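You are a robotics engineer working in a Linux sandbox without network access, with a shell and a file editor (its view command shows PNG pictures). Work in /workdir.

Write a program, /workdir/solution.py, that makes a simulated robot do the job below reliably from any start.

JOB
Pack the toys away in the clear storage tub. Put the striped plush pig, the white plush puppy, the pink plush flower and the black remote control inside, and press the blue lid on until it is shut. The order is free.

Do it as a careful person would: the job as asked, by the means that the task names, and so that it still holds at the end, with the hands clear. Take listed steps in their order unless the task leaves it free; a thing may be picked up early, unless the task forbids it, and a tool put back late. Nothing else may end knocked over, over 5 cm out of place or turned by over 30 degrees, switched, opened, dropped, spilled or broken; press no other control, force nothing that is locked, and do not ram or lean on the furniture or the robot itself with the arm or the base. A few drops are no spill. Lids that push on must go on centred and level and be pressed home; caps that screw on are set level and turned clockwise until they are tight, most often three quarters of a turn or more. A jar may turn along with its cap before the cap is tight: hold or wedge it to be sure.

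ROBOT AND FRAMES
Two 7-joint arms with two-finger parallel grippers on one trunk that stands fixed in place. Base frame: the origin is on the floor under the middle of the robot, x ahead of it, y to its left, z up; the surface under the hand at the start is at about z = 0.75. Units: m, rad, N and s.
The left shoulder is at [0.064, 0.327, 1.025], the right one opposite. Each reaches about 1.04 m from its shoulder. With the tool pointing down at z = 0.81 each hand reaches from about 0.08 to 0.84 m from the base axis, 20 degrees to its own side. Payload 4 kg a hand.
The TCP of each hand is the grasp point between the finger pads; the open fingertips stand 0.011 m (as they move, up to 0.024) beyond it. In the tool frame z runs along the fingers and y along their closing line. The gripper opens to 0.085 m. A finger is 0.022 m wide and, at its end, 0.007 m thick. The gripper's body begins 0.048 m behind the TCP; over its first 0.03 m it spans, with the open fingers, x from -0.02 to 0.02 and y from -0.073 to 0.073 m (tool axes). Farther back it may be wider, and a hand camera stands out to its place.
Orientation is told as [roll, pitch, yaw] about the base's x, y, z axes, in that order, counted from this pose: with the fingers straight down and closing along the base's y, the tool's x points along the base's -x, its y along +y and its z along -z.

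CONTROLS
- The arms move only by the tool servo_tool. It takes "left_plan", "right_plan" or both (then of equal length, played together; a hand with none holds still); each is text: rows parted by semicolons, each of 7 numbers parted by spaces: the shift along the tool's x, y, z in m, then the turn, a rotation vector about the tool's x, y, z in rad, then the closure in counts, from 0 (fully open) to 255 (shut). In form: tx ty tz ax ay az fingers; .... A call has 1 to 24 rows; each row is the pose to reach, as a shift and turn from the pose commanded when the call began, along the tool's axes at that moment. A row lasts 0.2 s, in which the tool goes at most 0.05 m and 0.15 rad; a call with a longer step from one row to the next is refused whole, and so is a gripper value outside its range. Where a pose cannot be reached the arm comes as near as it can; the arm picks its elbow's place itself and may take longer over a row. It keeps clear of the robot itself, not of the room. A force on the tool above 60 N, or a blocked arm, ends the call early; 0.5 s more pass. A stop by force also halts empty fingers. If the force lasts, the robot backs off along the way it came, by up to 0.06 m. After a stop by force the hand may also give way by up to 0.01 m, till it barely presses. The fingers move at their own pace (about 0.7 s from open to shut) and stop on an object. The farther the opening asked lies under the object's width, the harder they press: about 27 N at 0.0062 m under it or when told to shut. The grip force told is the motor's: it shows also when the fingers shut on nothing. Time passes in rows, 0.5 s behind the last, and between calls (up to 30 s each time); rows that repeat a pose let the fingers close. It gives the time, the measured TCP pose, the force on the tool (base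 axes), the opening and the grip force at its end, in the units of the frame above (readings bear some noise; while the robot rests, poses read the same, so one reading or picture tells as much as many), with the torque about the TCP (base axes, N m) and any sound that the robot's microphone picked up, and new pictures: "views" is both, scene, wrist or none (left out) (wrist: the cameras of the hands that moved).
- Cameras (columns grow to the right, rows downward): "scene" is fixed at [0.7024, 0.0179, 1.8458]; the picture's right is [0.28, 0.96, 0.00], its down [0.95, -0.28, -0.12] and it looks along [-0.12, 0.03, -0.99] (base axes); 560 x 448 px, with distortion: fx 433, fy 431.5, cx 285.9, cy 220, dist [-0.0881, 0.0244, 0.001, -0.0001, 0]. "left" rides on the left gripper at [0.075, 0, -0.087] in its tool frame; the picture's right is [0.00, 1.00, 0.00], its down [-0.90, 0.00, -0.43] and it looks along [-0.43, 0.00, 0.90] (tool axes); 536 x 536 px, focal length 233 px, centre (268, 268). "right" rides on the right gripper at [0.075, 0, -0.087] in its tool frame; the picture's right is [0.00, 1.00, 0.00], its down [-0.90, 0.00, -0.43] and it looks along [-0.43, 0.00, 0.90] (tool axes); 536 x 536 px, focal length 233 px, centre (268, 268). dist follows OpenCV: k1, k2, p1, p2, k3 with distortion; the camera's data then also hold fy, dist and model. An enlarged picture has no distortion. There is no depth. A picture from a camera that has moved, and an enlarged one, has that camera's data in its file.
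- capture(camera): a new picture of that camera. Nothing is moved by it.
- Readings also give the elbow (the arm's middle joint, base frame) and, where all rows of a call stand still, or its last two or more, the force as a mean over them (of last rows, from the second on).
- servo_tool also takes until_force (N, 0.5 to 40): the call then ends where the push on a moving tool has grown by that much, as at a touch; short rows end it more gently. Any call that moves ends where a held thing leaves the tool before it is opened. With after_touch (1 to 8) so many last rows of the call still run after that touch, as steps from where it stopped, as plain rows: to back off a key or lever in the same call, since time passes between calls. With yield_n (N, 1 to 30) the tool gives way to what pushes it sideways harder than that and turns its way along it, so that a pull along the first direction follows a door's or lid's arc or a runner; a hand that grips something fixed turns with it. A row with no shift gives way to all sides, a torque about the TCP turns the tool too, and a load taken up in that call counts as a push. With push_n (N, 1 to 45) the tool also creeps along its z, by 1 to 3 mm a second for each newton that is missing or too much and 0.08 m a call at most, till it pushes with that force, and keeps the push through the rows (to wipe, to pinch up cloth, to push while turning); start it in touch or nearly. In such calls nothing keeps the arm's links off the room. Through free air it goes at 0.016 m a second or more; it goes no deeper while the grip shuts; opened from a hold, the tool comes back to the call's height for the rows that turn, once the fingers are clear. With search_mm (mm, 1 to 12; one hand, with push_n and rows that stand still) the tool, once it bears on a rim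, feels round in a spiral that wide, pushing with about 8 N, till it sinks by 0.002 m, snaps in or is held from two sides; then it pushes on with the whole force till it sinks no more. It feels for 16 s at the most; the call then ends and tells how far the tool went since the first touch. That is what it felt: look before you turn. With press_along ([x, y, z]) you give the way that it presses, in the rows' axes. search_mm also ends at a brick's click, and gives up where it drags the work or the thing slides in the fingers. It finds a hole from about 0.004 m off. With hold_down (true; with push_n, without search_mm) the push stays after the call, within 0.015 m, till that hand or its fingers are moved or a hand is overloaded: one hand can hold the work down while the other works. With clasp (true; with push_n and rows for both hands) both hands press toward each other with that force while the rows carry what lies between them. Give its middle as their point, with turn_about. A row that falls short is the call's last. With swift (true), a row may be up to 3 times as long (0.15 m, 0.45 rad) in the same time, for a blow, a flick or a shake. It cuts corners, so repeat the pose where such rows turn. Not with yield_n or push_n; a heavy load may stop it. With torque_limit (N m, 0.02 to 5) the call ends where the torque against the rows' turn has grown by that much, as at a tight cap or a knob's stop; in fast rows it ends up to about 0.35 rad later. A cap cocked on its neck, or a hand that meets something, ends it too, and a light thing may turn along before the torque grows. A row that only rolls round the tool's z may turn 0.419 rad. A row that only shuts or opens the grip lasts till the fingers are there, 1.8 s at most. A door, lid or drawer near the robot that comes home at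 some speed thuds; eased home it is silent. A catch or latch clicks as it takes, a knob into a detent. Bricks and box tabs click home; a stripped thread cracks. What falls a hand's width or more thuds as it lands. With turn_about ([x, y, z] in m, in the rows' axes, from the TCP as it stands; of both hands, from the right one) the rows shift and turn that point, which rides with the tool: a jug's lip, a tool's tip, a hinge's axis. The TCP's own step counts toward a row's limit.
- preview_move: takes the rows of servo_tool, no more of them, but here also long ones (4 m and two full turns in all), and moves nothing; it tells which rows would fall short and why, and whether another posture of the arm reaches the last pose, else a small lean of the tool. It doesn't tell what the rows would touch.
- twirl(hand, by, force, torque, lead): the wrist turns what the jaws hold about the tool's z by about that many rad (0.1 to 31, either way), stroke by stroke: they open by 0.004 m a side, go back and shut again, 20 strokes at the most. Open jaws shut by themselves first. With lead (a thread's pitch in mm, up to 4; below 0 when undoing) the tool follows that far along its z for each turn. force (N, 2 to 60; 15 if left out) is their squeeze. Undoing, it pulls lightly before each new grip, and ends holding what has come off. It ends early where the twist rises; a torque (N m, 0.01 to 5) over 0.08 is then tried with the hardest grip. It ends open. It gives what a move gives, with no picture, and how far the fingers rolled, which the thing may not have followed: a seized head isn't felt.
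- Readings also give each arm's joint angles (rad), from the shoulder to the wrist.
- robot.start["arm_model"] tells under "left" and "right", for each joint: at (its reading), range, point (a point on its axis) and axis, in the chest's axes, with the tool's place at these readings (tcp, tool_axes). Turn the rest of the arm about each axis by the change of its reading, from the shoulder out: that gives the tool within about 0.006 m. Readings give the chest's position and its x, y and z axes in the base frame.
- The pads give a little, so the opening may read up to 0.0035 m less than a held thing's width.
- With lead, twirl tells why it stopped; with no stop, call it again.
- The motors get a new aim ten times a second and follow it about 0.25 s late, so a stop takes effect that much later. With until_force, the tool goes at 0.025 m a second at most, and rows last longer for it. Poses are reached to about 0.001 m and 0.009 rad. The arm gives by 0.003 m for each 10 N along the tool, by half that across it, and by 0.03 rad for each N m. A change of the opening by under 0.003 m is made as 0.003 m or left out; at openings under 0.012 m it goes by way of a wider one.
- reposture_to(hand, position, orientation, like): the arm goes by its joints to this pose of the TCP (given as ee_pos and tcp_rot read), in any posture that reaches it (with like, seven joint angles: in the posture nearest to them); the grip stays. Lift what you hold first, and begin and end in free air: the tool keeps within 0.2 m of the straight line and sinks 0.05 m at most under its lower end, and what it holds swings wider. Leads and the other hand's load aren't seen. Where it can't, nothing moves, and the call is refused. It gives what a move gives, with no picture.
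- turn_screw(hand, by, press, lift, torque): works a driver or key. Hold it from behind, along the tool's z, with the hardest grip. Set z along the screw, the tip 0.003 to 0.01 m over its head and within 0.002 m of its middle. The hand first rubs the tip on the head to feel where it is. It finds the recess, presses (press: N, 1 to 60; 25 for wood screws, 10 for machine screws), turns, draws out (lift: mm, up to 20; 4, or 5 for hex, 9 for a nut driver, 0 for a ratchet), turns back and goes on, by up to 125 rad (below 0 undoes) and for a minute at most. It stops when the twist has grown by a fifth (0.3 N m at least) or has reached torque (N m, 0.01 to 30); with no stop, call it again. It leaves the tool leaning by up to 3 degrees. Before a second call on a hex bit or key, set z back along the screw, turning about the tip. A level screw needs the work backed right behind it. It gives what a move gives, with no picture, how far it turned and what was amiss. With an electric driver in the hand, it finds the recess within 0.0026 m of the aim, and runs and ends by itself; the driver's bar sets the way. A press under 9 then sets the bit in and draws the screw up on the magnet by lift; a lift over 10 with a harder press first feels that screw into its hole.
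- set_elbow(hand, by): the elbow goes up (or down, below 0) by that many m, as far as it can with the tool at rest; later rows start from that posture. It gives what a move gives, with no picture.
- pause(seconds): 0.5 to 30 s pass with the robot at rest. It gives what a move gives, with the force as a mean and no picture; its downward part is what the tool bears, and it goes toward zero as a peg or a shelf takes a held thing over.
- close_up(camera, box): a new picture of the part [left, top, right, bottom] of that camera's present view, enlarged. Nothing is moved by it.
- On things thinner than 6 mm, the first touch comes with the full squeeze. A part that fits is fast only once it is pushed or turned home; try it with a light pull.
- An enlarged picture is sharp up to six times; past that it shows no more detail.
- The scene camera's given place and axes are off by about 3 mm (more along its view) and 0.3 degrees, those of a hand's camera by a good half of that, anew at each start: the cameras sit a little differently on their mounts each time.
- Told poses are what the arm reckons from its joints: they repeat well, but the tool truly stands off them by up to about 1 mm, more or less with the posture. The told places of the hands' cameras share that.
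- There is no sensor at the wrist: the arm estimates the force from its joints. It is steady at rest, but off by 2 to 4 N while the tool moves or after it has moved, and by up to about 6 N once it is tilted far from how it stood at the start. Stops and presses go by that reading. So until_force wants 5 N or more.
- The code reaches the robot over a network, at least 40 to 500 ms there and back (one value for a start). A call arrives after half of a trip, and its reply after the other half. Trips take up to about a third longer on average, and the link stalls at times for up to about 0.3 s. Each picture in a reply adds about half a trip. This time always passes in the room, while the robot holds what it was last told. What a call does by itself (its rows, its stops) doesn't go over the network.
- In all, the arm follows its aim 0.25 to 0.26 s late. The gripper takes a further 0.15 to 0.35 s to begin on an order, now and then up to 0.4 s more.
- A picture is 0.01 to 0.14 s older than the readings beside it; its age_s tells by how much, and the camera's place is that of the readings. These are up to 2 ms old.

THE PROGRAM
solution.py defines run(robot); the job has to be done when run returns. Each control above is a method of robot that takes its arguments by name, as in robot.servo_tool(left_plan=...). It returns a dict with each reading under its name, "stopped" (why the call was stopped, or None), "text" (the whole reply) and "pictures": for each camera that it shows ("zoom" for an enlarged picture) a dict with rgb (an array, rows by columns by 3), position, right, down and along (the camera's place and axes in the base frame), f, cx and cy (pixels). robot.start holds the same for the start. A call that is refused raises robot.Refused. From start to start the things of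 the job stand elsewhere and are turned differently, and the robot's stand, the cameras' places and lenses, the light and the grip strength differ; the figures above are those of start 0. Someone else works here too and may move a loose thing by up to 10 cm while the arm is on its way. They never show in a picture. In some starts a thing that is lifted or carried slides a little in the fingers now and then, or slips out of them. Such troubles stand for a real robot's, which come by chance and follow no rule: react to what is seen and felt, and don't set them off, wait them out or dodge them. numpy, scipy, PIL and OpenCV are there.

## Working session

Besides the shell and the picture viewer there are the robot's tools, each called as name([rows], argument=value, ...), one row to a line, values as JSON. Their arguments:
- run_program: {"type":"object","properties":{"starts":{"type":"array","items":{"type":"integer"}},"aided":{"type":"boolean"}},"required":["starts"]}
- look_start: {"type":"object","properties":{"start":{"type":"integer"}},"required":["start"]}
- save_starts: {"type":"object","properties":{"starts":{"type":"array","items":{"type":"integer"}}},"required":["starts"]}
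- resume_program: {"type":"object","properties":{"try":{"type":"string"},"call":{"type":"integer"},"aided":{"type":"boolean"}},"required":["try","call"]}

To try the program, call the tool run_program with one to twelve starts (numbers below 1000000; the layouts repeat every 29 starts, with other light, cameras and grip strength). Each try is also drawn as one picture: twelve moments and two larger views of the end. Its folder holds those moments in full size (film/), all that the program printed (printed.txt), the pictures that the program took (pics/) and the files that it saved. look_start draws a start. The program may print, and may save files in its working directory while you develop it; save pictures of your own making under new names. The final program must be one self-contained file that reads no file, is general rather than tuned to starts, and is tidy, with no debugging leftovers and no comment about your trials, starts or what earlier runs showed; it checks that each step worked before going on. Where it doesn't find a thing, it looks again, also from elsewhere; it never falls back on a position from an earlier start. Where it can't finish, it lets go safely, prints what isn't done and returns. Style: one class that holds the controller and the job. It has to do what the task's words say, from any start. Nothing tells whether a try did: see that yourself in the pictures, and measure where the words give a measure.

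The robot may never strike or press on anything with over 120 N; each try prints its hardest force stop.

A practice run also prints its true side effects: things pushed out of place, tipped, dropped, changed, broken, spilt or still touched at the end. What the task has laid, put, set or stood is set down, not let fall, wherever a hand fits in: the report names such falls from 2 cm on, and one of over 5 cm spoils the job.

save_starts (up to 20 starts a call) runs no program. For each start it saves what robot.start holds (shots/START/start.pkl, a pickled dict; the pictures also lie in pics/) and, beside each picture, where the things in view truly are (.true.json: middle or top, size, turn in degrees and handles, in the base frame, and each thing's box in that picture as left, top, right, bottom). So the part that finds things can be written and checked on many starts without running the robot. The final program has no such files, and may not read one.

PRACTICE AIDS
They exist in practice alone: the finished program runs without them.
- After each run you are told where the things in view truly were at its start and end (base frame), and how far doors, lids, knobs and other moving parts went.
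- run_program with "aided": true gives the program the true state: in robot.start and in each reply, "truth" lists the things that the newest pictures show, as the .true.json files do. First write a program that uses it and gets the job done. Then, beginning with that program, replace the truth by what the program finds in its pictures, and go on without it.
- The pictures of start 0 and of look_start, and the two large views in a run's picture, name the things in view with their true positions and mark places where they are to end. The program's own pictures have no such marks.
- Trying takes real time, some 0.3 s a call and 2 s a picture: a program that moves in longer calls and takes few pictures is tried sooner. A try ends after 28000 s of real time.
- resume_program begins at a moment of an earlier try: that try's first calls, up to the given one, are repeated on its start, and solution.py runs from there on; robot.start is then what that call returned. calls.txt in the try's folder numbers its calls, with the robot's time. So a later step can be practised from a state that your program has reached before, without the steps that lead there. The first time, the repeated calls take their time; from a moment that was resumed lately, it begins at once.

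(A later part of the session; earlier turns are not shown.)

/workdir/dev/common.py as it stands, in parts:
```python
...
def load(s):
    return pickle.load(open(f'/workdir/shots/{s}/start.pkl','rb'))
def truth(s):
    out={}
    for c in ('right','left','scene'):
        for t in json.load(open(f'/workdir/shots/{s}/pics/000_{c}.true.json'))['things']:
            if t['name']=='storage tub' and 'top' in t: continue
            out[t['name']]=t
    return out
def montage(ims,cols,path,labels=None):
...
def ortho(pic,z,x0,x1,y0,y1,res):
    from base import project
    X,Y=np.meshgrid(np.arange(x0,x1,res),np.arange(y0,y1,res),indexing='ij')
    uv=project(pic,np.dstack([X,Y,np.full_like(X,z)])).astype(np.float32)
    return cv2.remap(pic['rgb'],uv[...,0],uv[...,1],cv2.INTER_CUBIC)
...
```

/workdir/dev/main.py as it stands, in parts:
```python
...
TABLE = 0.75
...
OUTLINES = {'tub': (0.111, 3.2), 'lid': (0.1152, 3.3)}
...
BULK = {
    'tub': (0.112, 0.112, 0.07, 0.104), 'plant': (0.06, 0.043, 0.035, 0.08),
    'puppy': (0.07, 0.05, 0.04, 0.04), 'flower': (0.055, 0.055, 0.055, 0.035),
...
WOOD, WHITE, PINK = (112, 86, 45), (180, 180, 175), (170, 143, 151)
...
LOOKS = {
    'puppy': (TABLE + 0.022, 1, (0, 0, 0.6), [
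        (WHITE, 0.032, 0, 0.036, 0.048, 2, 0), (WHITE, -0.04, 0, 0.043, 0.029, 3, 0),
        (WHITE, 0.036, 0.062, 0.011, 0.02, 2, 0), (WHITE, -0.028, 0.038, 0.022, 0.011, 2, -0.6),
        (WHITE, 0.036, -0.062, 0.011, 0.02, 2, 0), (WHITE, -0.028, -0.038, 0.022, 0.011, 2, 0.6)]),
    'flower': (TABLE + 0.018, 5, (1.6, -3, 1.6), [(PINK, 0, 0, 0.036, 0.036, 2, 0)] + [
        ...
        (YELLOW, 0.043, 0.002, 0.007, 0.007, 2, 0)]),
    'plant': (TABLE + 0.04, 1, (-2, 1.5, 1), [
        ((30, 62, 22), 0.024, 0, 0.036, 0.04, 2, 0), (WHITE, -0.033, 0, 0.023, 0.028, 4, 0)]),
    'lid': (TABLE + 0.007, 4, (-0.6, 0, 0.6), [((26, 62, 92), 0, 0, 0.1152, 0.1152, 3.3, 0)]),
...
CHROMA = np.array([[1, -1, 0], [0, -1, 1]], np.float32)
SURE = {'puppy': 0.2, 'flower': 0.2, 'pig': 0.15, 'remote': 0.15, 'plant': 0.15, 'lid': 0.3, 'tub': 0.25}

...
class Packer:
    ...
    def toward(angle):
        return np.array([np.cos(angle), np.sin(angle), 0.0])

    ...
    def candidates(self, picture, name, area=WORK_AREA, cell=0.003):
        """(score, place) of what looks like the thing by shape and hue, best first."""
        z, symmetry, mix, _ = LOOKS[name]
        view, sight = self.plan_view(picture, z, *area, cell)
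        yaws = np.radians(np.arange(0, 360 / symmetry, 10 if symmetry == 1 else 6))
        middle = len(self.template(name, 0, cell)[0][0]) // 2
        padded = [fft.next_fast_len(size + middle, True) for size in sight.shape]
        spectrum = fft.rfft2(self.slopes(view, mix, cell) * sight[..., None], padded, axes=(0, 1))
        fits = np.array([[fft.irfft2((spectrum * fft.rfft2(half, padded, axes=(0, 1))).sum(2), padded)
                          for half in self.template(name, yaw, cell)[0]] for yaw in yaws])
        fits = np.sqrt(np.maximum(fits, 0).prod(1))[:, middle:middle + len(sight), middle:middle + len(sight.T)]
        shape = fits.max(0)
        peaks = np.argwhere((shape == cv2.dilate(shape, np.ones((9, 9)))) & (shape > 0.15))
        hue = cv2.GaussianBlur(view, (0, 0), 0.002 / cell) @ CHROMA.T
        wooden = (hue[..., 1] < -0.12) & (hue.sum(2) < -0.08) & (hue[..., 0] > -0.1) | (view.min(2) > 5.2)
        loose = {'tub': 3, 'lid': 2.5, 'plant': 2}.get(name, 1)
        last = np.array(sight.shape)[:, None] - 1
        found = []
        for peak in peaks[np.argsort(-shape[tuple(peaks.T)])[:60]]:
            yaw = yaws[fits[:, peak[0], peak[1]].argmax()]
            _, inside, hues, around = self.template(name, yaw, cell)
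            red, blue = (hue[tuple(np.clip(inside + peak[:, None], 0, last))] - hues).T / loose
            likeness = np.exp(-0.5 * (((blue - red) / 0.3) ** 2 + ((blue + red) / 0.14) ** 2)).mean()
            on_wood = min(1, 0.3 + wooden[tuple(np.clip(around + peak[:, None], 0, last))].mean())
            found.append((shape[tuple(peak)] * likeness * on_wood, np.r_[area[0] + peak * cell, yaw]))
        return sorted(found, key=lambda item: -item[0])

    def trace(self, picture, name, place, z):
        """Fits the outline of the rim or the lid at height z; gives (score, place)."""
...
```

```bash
        self.shift('right', (0.015 + LID_SHORT + 0.001) * axes[:, 2], step=0.004, until_force=10)
        self.shift('right', -0.03 * axes[:, 2], step=0.015)
        self.rise('right')
        score, lid = self.trace(self.enlarged(centre), 'lid', rim, LID_SEATED - 0.002)
        return True

    def press_lid(self):
        """Presses the lid down in its middle; tells whether it sits at the height of its seat."""
        tub = self.places['tub']
        axes = self.downward(self.bearing('left', tub), 0.3)
        tcp = self.point(tub, LID_SEATED + self.tip_drop(axes, 0)) - self.tip_length(0) * self.point(axes[:, 2], 0)
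        self.swing('left', tcp + 0.1 * UP - 0.03 * self.point(axes[:, 2], 0), axes)
        self.grip('left', 0)
        self.move('left', tcp + 0.025 * UP, axes)
        self.shift('left', -0.04 * UP, step=0.002, until_force=6)
        self.servo('left', [(np.zeros(3), np.zeros(3), 0)] * 12, push_n=32, press_along=list(-axes[2]))
        self.shift('left', 0.02 * UP)
        self.shift('left', -0.035 * UP, step=0.002, until_force=6)
        height = self.pose('left')[0][2] - tcp[2]
        self.shift('left', 0.04 * UP)
        return abs(height) < 0.003

    def close_tub(self):
        self.find_tub()
        self.park('left')
        self.find_edges()
        for _ in range(4):
            heading = self.plan_heading()
            if self.take_lid(self.wrap(heading - self.places['tub'][2], np.pi / 2)) and self.lay_lid(heading):
                break
            self.grip('right', 0.04)
            self.shift('right', -0.05 * self.pose('right')[1][:, 2])
        else:
            raise RuntimeError('the lid could not be held')
        self.park('right')
        self.shut = self.press_lid()

    # The job

    def let_go(self):
        """Sets down whatever a hand still holds and takes both hands away."""
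        for hand in PARKED:
            if self.opening[hand] == 0 and self.width(hand) > EMPTY_GRIP:
                self.shift(hand, (TABLE - self.pose(hand)[0][2]) * UP, step=0.005, until_force=8)
                self.grip(hand, 0.06)
                self.shift(hand, -0.05 * self.pose(hand)[1][:, 2])
            self.rise(hand)

    def run(self):
        try:
            self.survey()
            for name in GRASPS:
                self.pack(name)
            self.close_tub()
        except (RuntimeError, self.robot.Refused) as trouble:
            print('Stopped:', trouble)
        self.let_go()
        undone = [f'the {name} is not in the tub' for name in GRASPS if name not in self.packed]
        undone += [] if self.shut else ['the lid is not shut']
        print('Not done: ' + ', '.join(undone) if undone else 'The toys are in the tub and the lid is shut.')


def run(robot):
    Packer(robot).run()
E
cat > dev/wrap.py <<'E'


# ---------------- development wrapper ----------------
import time as _time, pickle as _pickle, json as _json
np.set_printoptions(precision=4, suppress=True, linewidth=170)
_N = {'plush puppy': 'puppy', 'plush flower': 'flower', 'striped plush pig': 'pig', 'remote control': 'remote',
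      'storage tub': 'tub', 'tub lid': 'lid', 'artificial plant': 'plant'}
class Spy:
    def __init__(s, r):
        s.r = r; s.start = r.start; s.Refused = r.Refused; s.n = 0; s.T = {}; s.t = 0; s.log = []; s.note(r.start)
    def note(s, out):
        for t in out.get('truth') or []:
            if t['name'] in _N and 'centre' in t:
                n = _N[t['name']]; o = s.T.get(n)
                if o and norm(np.subtract(o['centre'], t['centre'])) > 0.004:
                    print(f'    ~ {n} {o["centre"]} -> {t["centre"]} yaw {t.get("yaw")} tilt {t.get("tilt")} top {t.get("top_z")}')
                if not o or norm(np.subtract(o['centre'], t['centre'])) > 0.004: s.T[n] = t
                s.T['_' + n] = t
            if t['name'] in ('drive stick', 'light button') and abs(t['now']) > (3 if 'stick' in t['name'] else 0.0005): print('    !', t['name'], t['now'])
    def __getattr__(s, name):
        def f(**k):
            s.n += 1
            try: out = getattr(s.r, name)(**k)
            except s.Refused as e:
                print(f'[{s.n}] {name} REFUSED {str(e)[:200]}'); raise
            if name in ('servo_tool', 'reposture_to'):
                h = k.get('hand') or ('left' if 'left_plan' in k else 'right')
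                ex = [l[:140] for l in out['text'].split('\n') if l and not l.startswith(('left_', 'right_', 'chest', 'time', 'left joints', 'right joints', 'truth'))]
                print(f'[{s.n}] {out["time"]:.0f}s {name[:5]} {h[0]} {out[h+"_ee_pos"]} w {out[h+"_gripper_width"]} F {out[h+"_contact_force"]}', np.round(out[h + '_joint angles'], 1).tolist() if name[0] == 'r' else '', ex or '')
            else: print(f'[{s.n}] {name} {k}')
            s.note(out)
            if name in ('capture', 'close_up'):
                s.log.append(dict(n=s.n, truth=out.get('truth'), w={h: out.get(h + '_gripper_width') for h in ('left', 'right')}))
            return out
        return f
class Dev(Packer):
    def err(s, name, p):
        t = s.robot.T.get('_' + name)
        if not t: return ''
        e = 'err mm %s' % np.round(1e3 * (p[:2] - t['centre'][:2]), 1)
        if 'yaw' in t: e += ' %.1f deg' % np.degrees(s.wrap(p[2] - np.radians(t['yaw']), 2 * np.pi / LOOKS[name][1]))
        return e + (' z %s tilt %s' % (t['centre'][2], t.get('tilt')) if name == 'lid' else '')
    def candidates(s, pic, name, *a):
        f = super().candidates(pic, name, *a)
        print('    cand', name, ' '.join('%.2f%s' % (sc, np.round(p, 3)) for sc, p in f[:3]), s.err(name, f[0][1]) if f else '')
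        return f
    def trace(s, pic, name, place, z, *a, **k):
        f = super().trace(pic, name, place, z, *a, **k)
        print('    trace', name, '%.2f' % f[0], f[1], s.err(name, f[1])); return f
for _m in [m for m in vars(Packer) if m in ('pick', 'stow', 'find_tub', 'find_edges', 'plan_heading', 'drag_lid', 'take_lid', 'lay_lid', 'press_lid', 'survey', 'square_lid', 'slide_lid', 'check_toys', 'plan_grasp')]:
    def _w(m):
        def f(s, *a, **k):
            if m != 'plan_grasp': print('==', m, [x for x in a if np.isscalar(x)])
            r = getattr(Packer, m)(s, *a, **k)
            if m == 'plan_grasp' and r: print('    plan', r[0], 'head %.2f lean %.2f roll %.2f' % (np.arctan2(r[1][1, 0], r[1][0, 0]), np.arcsin(r[1][2, 0]), np.arcsin(r[1][2, 1])), 'gap %.3f' % s.clearance(*r, GRASPS[a[0]][3], {a[0]}))
            if m in ('plan_heading', 'press_lid', 'square_lid'): print('   ->', r)
            if m == 'find_edges': print('   ->', s.edges)
            return r
        return f
    setattr(Dev, _m, _w(_m))
def run(robot):
    spy = Spy(robot)
    try: Dev(spy).run()
    finally: _json.dump(spy.log, open('truthlog.json', 'w'))
E
cat > dev/mk.sh <<'E'
#!/bin/bash
cat /workdir/dev/main.py /workdir/dev/wrap.py $1 > /workdir/solution.py
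E
cat > dev/t7.py <<'E'
from common import *
import main, time, types
from main import *
np.set_printoptions(precision=3,suppress=True,linewidth=160)
for s in range(20):
    st=load(s); P=Packer(types.SimpleNamespace(start=st)); pic=st['pictures']['scene']; out=[]
    t0=time.time()
    for n in ('tub','plant','lid',*GRASPS):
        f=P.spot(pic,n)
        if f: P.places[n]=f[0]
    c=P.candidates(pic,'plant'); T=truth(s)
    t1=time.time()
    for n in GRASPS:
        r=P.plan_grasp(n,P.places[n]) if n in P.places else None
        out.append('%s h%.1f l%.2f r%.2f g%.3f'%(n,np.arctan2(r[1][1,0],r[1][0,0]),np.arcsin(r[1][2,0]),np.arcsin(r[1][2,1]),P.clearance(*r,GRASPS[n][3],{n})) if r else n+' none')
        P.places.pop(n,0)
    h=P.plan_heading()
    print(s,'%.1f %.1f'%(t1-t0,time.time()-t1),'plant %.2f %.2f'%(c[0][0],c[1][0]),c[0][1]-np.r_[T['artificial plant']['centre'][:2],0],'|'.join(out),'A %.0f az %.0f skew %.0f gap %.3f'%(np.degrees(h),np.degrees(P.bearing('right',P.places['tub'])),np.degrees(P.wrap(h-P.places['tub'][2],np.pi/2)),P.clearance(*P.lid_pose(h),0.03,{'tub'})))
E
cd dev; python t7.py
```

```text
0 2.0 0.1 plant 0.32 0.16 [ 0.007 -0.002  2.443] remote h-1.2 l0.25 r0.00 g0.082|flower h-0.6 l0.25 r0.00 g0.012|pig h-1.7 l0.25 r0.00 g0.153|puppy h0.0 l0.25 r0.00 g0.010 A 10 az 40 skew 10 gap 0.110
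1 2.0 0.1 plant 0.15 0.13 [ 0.21  -0.554  0.   ] remote h1.2 l0.25 r0.00 g0.092|flower h-0.6 l0.25 r0.00 g0.061|pig h-1.6 l0.25 r0.00 g0.239|puppy h0.0 l0.35 r0.00 g0.073 A 85 az 45 skew -1 gap 1.000
2 1.9 0.1 plant 0.34 0.14 [-0.006 -0.014  2.443] remote h-0.0 l0.15 r0.00 g0.025|flower h-0.6 l0.25 r0.00 g0.009|pig none|puppy h0.0 l0.25 r0.00 g0.010 A 66 az 49 skew -26 gap 0.022Traceback (most recent call last):
  File "/workdir/dev/t7.py", line 18, in <module>
    print(s,'%.1f %.1f'%(t1-t0,time.time()-t1),'plant %.2f %.2f'%(c[0][0],c[1][0]),c[0][1]-np.r_[T['artificial plant']['centre'][:2],0],'|'.join(out),'A %.0f az %.0f skew %.0f gap %.3f'%(np.degrees(h),np.degrees(P.bearing('right',P.places['tub'])),np.degrees(P.wrap(h-P.places['tub'][2],np.pi/2)),P.clearance(*P.lid_pose(h),0.03,{'tub'})))
                                                                                                 ~^^^^^^^^^^^^^^^^^^^^
KeyError: 'artificial plant'
```

```bash
cd /workdir/dev; cat > t8.py <<'E'
from common import *
ims=[];H=[]
for s in range(20):
    p=load(s)['pictures']['scene']; c=np.array(truth(s)['plush flower']['centre'][:2])+[-0.009,0.133]
    im=ortho(p,0.79,c[0]-0.09,c[0]+0.09,c[1]-0.09,c[1]+0.09,0.0009)
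    a=2.44; M=cv2.getRotationMatrix2D((100,100),-np.degrees(a),1); im=cv2.warpAffine(im,M,(200,200))
    ims.append(im); L=np.log(im.astype(float)+12); h=np.dstack([L[...,0]-L[...,1],L[...,2]-L[...,1]])
    H.append(np.r_[np.median(h[115:140,80:120].reshape(-1,2),0),np.median(h[55:80,85:115].reshape(-1,2),0),np.median(im[115:140,80:120].reshape(-1,3),0)])
print(np.round(H,2)[:10],np.median(H,0))
ims[-1]=np.uint8(np.mean(ims,0))
montage(ims,7,'../v/a.png',range(20))
E
python t8.py
```

```text
[[-5.60e-01 -7.60e-01  4.00e-02 -1.00e-02  4.10e+01  8.30e+01  3.10e+01]
 [-2.30e-01 -3.30e-01  1.00e-02  2.00e-02  7.90e+01  1.08e+02  7.00e+01]
 [-5.70e-01 -9.00e-01  4.00e-02 -1.00e-02  3.30e+01  7.10e+01  2.20e+01]
 [-7.00e-01 -7.80e-01 -6.00e-02  6.00e-02  3.60e+01  8.40e+01  3.10e+01]
 [-6.20e-01 -8.50e-01  0.00e+00  0.00e+00  4.20e+01  9.20e+01  3.10e+01]
 [-5.70e-01 -8.00e-01 -0.00e+00  4.00e-02  3.80e+01  7.70e+01  2.80e+01]
 [-5.50e-01 -7.70e-01  1.00e-02  2.00e-02  4.10e+01  8.00e+01  3.10e+01]
 [-6.70e-01 -6.90e-01 -3.00e-02  7.00e-02  2.50e+01  6.20e+01  2.50e+01]
 [-5.70e-01 -6.80e-01 -2.00e-02  3.00e-02  3.70e+01  7.90e+01  3.20e+01]
 [-5.80e-01 -6.90e-01 -2.00e-02  5.00e-02  4.20e+01  9.00e+01  3.60e+01]] [-5.91392957e-01 -7.62327657e-01 -8.86919924e-03  4.08171031e-02
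  3.70000000e+01  7.95000000e+01  3.10000000e+01]
```

View /workdir/v/a.png

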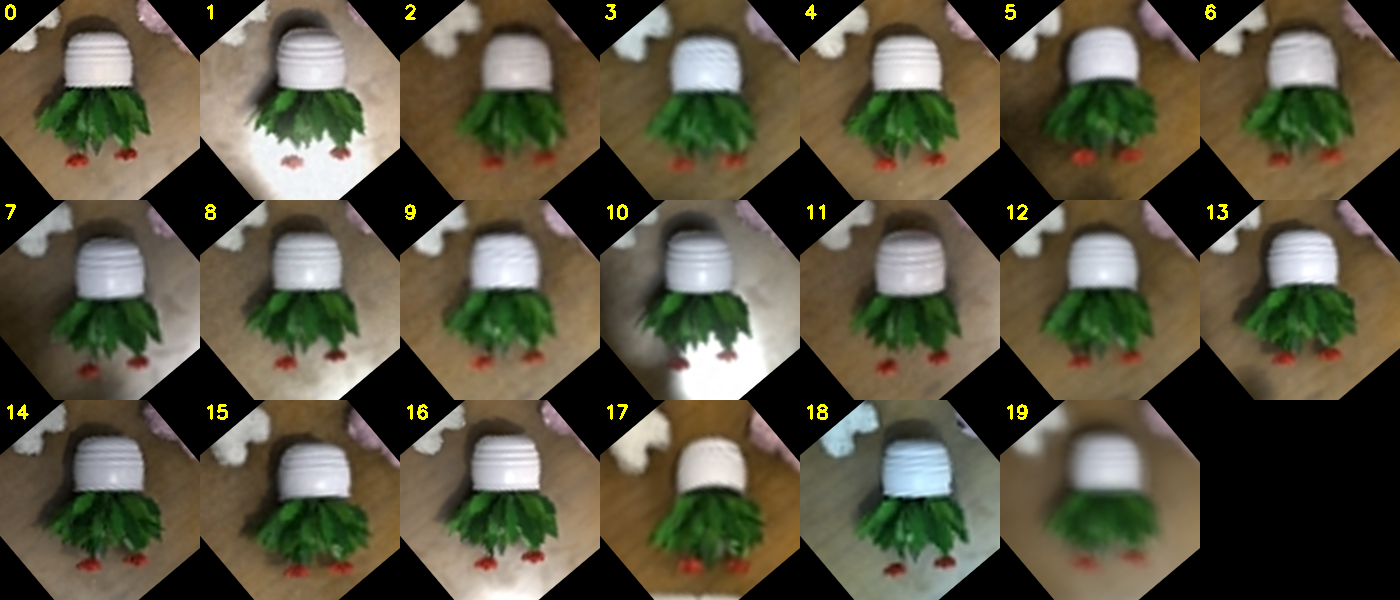

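```bash
cd /workdir/dev; python - <<'E'
s=open('main.py').read()
s=s.replace("""    'plant': (TABLE + 0.04, 1, (-2, 1.5, 1), [
        ((30, 62, 22), 0.024, 0, 0.036, 0.04, 2, 0), (WHITE, -0.033, 0, 0.023, 0.028, 4, 0)]),""","""    'plant': (TABLE + 0.04, 1, (-1.2, 0.8, 0.6), [
        ((37, 80, 31), 0.014, 0, 0.027, 0.046, 2.4, 0), (WHITE, -0.032, 0, 0.025, 0.03, 4, 0)]),""")
s=s.replace("'plant': (0.06, 0.043, 0.035, 0.08)","'plant': (0.06, 0.045, 0.04, 0.08)")
open('main.py','w').write(s)
E
cat > t2.py <<'E'
from common import *
import os,sys,time,types
from main import *
S=sorted(int(s) for s in os.listdir('/workdir/shots'))
N={'puppy':'plush puppy','flower':'plush flower','pig':'striped plush pig','remote':'remote control','tub':'storage tub'}
def true(s,n):
    T=truth(s%29); f=np.array(T['plush flower']['centre'][:2])
    if n=='lid': return f+[0.108,-0.261]
    if n=='plant': return f+[-0.009,0.133]
    return np.array(T[N[n]]['centre'][:2])
if __name__=='__main__':
  K=Packer(types.SimpleNamespace(start=load(0)))
  for n in sys.argv[1:]:
    out=[];t0=time.time()
    for s in S:
        p=load(s)['pictures']['scene']; P=K.candidates(p,n); c=true(s,n)
        if n in OUTLINES: P=sorted([K.trace(p,n,q,LOOKS[n][0]) for _,q in P[:3]],key=lambda i:-i[0])
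        P=np.array([[a,*b] for a,b in P]).reshape(-1,4)
        d=np.hypot(*(P[:,1:3]-c).T); t=P[d<0.025]; f=P[d>0.07]
        t=t[0] if len(t) else np.r_[0,c,0]; f=f[0] if len(f) else np.zeros(4)
        out.append([s,t[0],f[0],*(t[1:3]-c),np.degrees(t[3]),*f[1:3]])
    o=np.array(out); np.set_printoptions(suppress=True,linewidth=150,precision=2)
    print(n,'time %.2f'%((time.time()-t0)/len(S)),'true pct',np.percentile(o[:,1],[0,5,10,25,50,100]),'false',np.percentile(o[:,2],[50,90,100]),'err mm',1e3*np.median(o[:,3:5],0),1e3*o[:,3:5].std(0))
    print(o[np.argsort(o[:,1]-o[:,2])[:3]])
E
(python t2.py plant puppy pig > /tmp/a.txt &  python t2.py flower remote lid tub > /tmp/b.txt; wait); cat /tmp/a.txt /tmp/b.txt
```

```text
plant time 0.25 true pct [0.1  0.13 0.19 0.32 0.44 0.5 ] false [0.16 0.17 0.18] err mm [-6. -2.] [4.52 3.9 ]
[[  1.     0.11   0.16  -0.01  -0.01 140.     0.81   0.07]
 [ 39.     0.1    0.14  -0.01   0.01 140.     0.61  -0.53]
 [ 63.     0.12   0.15  -0.    -0.01 140.     0.75   0.07]]
puppy time 0.26 true pct [0.27 0.4  0.43 0.46 0.5  0.6 ] false [0.18 0.22 0.26] err mm [-4.  -0.5] [4.75 4.17]
[[103.     0.41   0.26  -0.    -0.01   0.     0.55   0.07]
 [ 18.     0.27   0.1   -0.01  -0.     0.     0.6   -0.03]
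 [ 39.     0.35   0.17  -0.01   0.01   0.     0.53   0.14]]
pig time 0.27 true pct [0.05 0.21 0.22 0.32 0.4  0.5 ] false [0.14 0.16 0.17] err mm [ 0. -1.] [5.99 4.28]
[[  2.     0.05   0.16  -0.01   0.01  80.     0.81  -0.55]
 [ 63.     0.09   0.14   0.01   0.01  80.     0.62  -0.59]
 [ 76.     0.18   0.17   0.01   0.   260.     0.36   0.55]]
flower time 0.10 true pct [0.35 0.46 0.5  0.59 0.63 0.68] false [0.17 0.21 0.23] err mm [ 3. -1.] [4.72 4.04]
[[99.    0.38  0.12 -0.   -0.   36.    1.04 -0.32]
 [18.    0.35  0.04 -0.01 -0.01 36.    0.62 -0.12]
 [62.    0.51  0.18 -0.    0.   36.    0.98 -0.36]]
remote time 0.25 true pct [0.   0.2  0.24 0.3  0.35 0.52] false [0.24 0.28 0.36] err mm [ 1.5 -0.5] [5.16 4.79]
[[102.     0.     0.36   0.     0.     0.     0.44  -0.1 ]
 [ 73.     0.18   0.3    0.01  -0.    80.     0.42  -0.19]
 [ 70.     0.18   0.27  -0.01   0.   270.     0.47   0.3 ]]
lid time 0.17 true pct [0.28 0.45 0.46 0.49 0.54 0.65] false [0.   0.06 0.09] err mm [-0.8  0.5] [4.7  4.59]
[[104.     0.28   0.08  -0.     0.     0.59   0.74   0.38]
 [ 75.     0.48   0.08   0.     0.01   0.03   0.75  -0.4 ]
 [  2.     0.48   0.05  -0.01  -0.01  -0.29   0.74  -0.45]]
tub time 0.17 true pct [0.   0.43 0.47 0.55 0.65 0.96] false [0.23 0.32 0.53] err mm [-0.04 -2.67] [4.29 4.05]
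[[ 63.     0.     0.47   0.     0.     0.     0.63   0.26]
 [104.     0.28   0.35   0.     0.01  57.61   0.69   0.37]
 [ 17.     0.58   0.53  -0.01  -0.    57.63   0.49   0.25]]
```

```bash
cd /workdir/dev; python - <<'E'
s=open('main.py').read()
s=s.replace("""            likeness = np.exp(-0.5 * (((blue - red) / 0.3) ** 2 + ((blue + red) / 0.14) ** 2)).mean()
""","""            alike = np.exp(-0.5 * (((blue - red) / 0.3) ** 2 + ((blue + red) / 0.14) ** 2))
            front = self.toward(yaw)[:2] @ inside > 0
            likeness = np.sqrt(alike[front].mean() * alike[~front].mean())
""")
s=s.replace("(-1.2, 0.8, 0.6)","(-1.8, 1.6, 0.5)").replace("'plant': 0.15","'plant': 0.1")
open('main.py','w').write(s)
E
(python t2.py plant pig > /tmp/a.txt &  python t2.py remote puppy > /tmp/b.txt; wait); cat /tmp/a.txt /tmp/b.txt; ./mk.sh
```

```text
plant time 0.29 true pct [0.   0.15 0.24 0.37 0.46 0.52] false [0.   0.   0.03] err mm [-6. -2.] [4.5  3.89]
[[ 63.     0.     0.    -0.    -0.01 140.     0.78  -0.25]
 [  1.     0.12   0.    -0.01  -0.01 140.     0.43  -0.11]
 [ 39.     0.12   0.    -0.01   0.01 140.     0.39  -0.12]]
pig time 0.30 true pct [0.05 0.21 0.22 0.32 0.4  0.5 ] false [0.13 0.15 0.17] err mm [ 0. -1.] [5.99 4.28]
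[[  2.     0.05   0.15  -0.01   0.01  80.     0.81  -0.55]
 [ 63.     0.09   0.13   0.01   0.01  80.     0.62  -0.59]
 [ 76.     0.18   0.17   0.01   0.   260.     0.36   0.55]]
remote time 0.29 true pct [0.   0.2  0.24 0.3  0.35 0.52] false [0.24 0.28 0.36] err mm [ 1.5 -0.5] [5.16 4.79]
[[102.     0.     0.36   0.     0.     0.     0.44  -0.1 ]
 [ 73.     0.18   0.29   0.01  -0.    80.     0.42  -0.19]
 [ 70.     0.18   0.27  -0.01   0.   270.     0.47   0.3 ]]
puppy time 0.30 true pct [0.27 0.4  0.43 0.46 0.5  0.6 ] false [0.18 0.22 0.26] err mm [-4.  -0.5] [4.75 4.17]
[[103.     0.41   0.26  -0.    -0.01   0.     0.55   0.07]
 [ 18.     0.27   0.1   -0.01  -0.     0.     0.65  -0.04]
 [ 39.     0.35   0.17  -0.01   0.01   0.     0.53   0.14]]
```

run_program(starts=[0], aided=true)

```text
start 0: the program ran to its end; ended at 207 s after 98 calls; force stops 0; side effects: none; picture: runs/026_start0/film.png
truly, at the start (base frame, m): remote control middle [0.563, 0.327, 0.761], turned -70.0 degrees; storage tub top [0.82, 0.31, 0.753], turned -90.0 degrees; striped plush pig middle [0.5, -0.104, 0.776]; storage tub middle [0.82, 0.31, 0.802], turned -90.0 degrees; plush puppy middle [0.84, 0.081, 0.768]; plush flower middle [0.692, -0.049, 0.768]; drive stick middle [0.582, 0.287, 0.787], turned to -0.0 degrees (shut 0.0, open 25.0); light button middle [0.533, 0.354, 0.764], slid to -0.0 (shut 0.0, open 0.003); artificial plant middle [0.683, 0.084, 0.781], turned -129.0 degrees
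truly, at the end (base frame, m): remote control middle [0.817, 0.263, 0.764], turned -2.0 degrees; striped plush pig middle [0.792, 0.259, 0.802]; storage tub middle [0.82, 0.31, 0.802], turned -90.0 degrees; plush puppy middle [0.84, 0.318, 0.799]; plush flower middle [0.818, 0.337, 0.77]; tub lid middle [0.449, -0.367, 0.755], turned -101.0 degrees
truly, parts that move: drive stick turns from 0 (shut) to 25 (open) degrees: -0 at the start, -0.3 to -0 on the way, -0.2 at the end; light button slides from 0 (shut) to 3 (open) mm: -0 at the start, -0 to -0 on the way, -0 at the end; front wheels turns from 0 (shut) to 360 (open) degrees: 6 at the start, 6 to 6 on the way, 6 at the end; rear wheels turns from 0 (shut) to 360 (open) degrees: 0 at the start, 0 to 0 on the way, 0 at the end; clear pencil case lid turns from 0 (shut) to 115 (open) degrees: -0 at the start, -0 to -0 on the way, -0 at the end; blue pencil case lid turns from 0 (shut) to 115 (open) degrees: -0 at the start, -0 to -0 on the way, -0 at the end; pink box lid turns from 0 (shut) to 115 (open) degrees: -0 at the start, -0 to -0 on the way, -0 at the end
0.0657 F [1.7, 0.1, 1.0] [0.1, 0.0, 0.3, 2.2, -0.0, 0.7, 0.0] 
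[84] capture {'camera': 'right'}
    cand lid 0.57[ 0.448 -0.367  1.361] 0.13[ 0.456 -0.317  1.361] 0.10[ 0.494 -0.373  1.466] err mm [1.  0.6] 1.0 deg z 0.755 tilt 0
    trace lid 0.68 [ 0.4471 -0.3675  1.3448] err mm [0.1 0.5] 0.1 deg z 0.755 tilt 0
    trace lid 0.15 [ 0.4554 -0.328   1.3613] err mm [ 8.4 40. ] 1.0 deg z 0.755 tilt 0
    trace lid 0.13 [ 0.4944 -0.3745  1.4856] err mm [47.4 -6.5] 8.1 deg z 0.755 tilt 0
[85] 189s servo r [0.4184, -0.3643, 0.7965] w 0.0657 F [0.5, -1.2, 0.8]  
[86] 192s servo r [0.4177, -0.3648, 0.7819] w 0.0564 F [0.1, -1.3, 7.7]  ["stopped in row 9 (right hand): the force on the tool changed by as much as was asked; the commanded pose now lies on the row's line, as far "]
[87] 192s servo r [0.4177, -0.3645, 0.7808] w 0.062 F [-2.2, 0.1, 15.1]  
[88] 193s servo r [0.4168, -0.3681, 0.78] w 0.0657 F [2.6, -0.4, 3.5]  ['stopped in row 2 (right hand): the held thing left the tool; the commanded pose is now the measured one']
[89] 194s servo r [0.4166, -0.3692, 0.8184] w 0.0657 F [1.3, -1.2, -1.0]  
[90] 196s servo r [0.3923, -0.3649, 0.9705] w 0.0657 F [2.2, -0.4, -2.0]  
[91] 198s repos r [0.3805, -0.3778, 0.9503] w 0.0657 F [1.7, 0.3, 1.7] [-0.2, 0.0, -0.0, 2.2, -0.0, 0.7, 0.0] 
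[92] capture {'camera': 'right'}
    cand lid 0.56[ 0.448 -0.367  1.361] 0.13[ 0.458 -0.315  1.361] 0.11[ 0.444 -0.393  1.361] err mm [-1.  -0.4] -1.0 deg z 0.755 tilt 0
    trace lid 0.67 [ 0.4489 -0.367   1.377 ] err mm [-0.1 -0. ] -0.1 deg z 0.755 tilt 0
    trace lid 0.62 [ 0.4488 -0.3668  1.3808] err mm [-0.2  0.2] 0.1 deg z 0.755 tilt 0
    trace lid 0.22 [ 0.4443 -0.3873  1.3446] err mm [ -4.7 -20.3] -2.0 deg z 0.755 tilt 0
[93] 200s servo r [0.4184, -0.3647, 0.795] w 0.0657 F [1.2, -1.9, 1.1]  
[94] 202s servo r [0.4185, -0.3634, 0.7818] w 0.0568 F [2.1, 0.6, 4.6]  ["stopped in row 8 (right hand): the force on the tool changed by as much as was asked; the commanded pose now lies on the row's line, as far "]
[95] 203s servo r [0.4198, -0.3642, 0.7788] w 0.0692 F [1.3, -0.3, 9.7]  
[96] 204s servo r [0.4172, -0.3677, 0.7799] w 0.0736 F [1.6, -0.9, -1.4]  ['stopped in row 2 (right hand): the held thing left the tool; the commanded pose is now the measured one']
[97] 205s servo r [0.4179, -0.3677, 0.8208] w 0.0657 F [0.9, -1.5, -0.5]  
Stopped: the lid could not be slid to the edge
[98] 207s servo r [0.3943, -0.364, 0.9697] w 0.0657 F [2.0, 0.6, 0.1]  
Not done: the lid is not shut
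```

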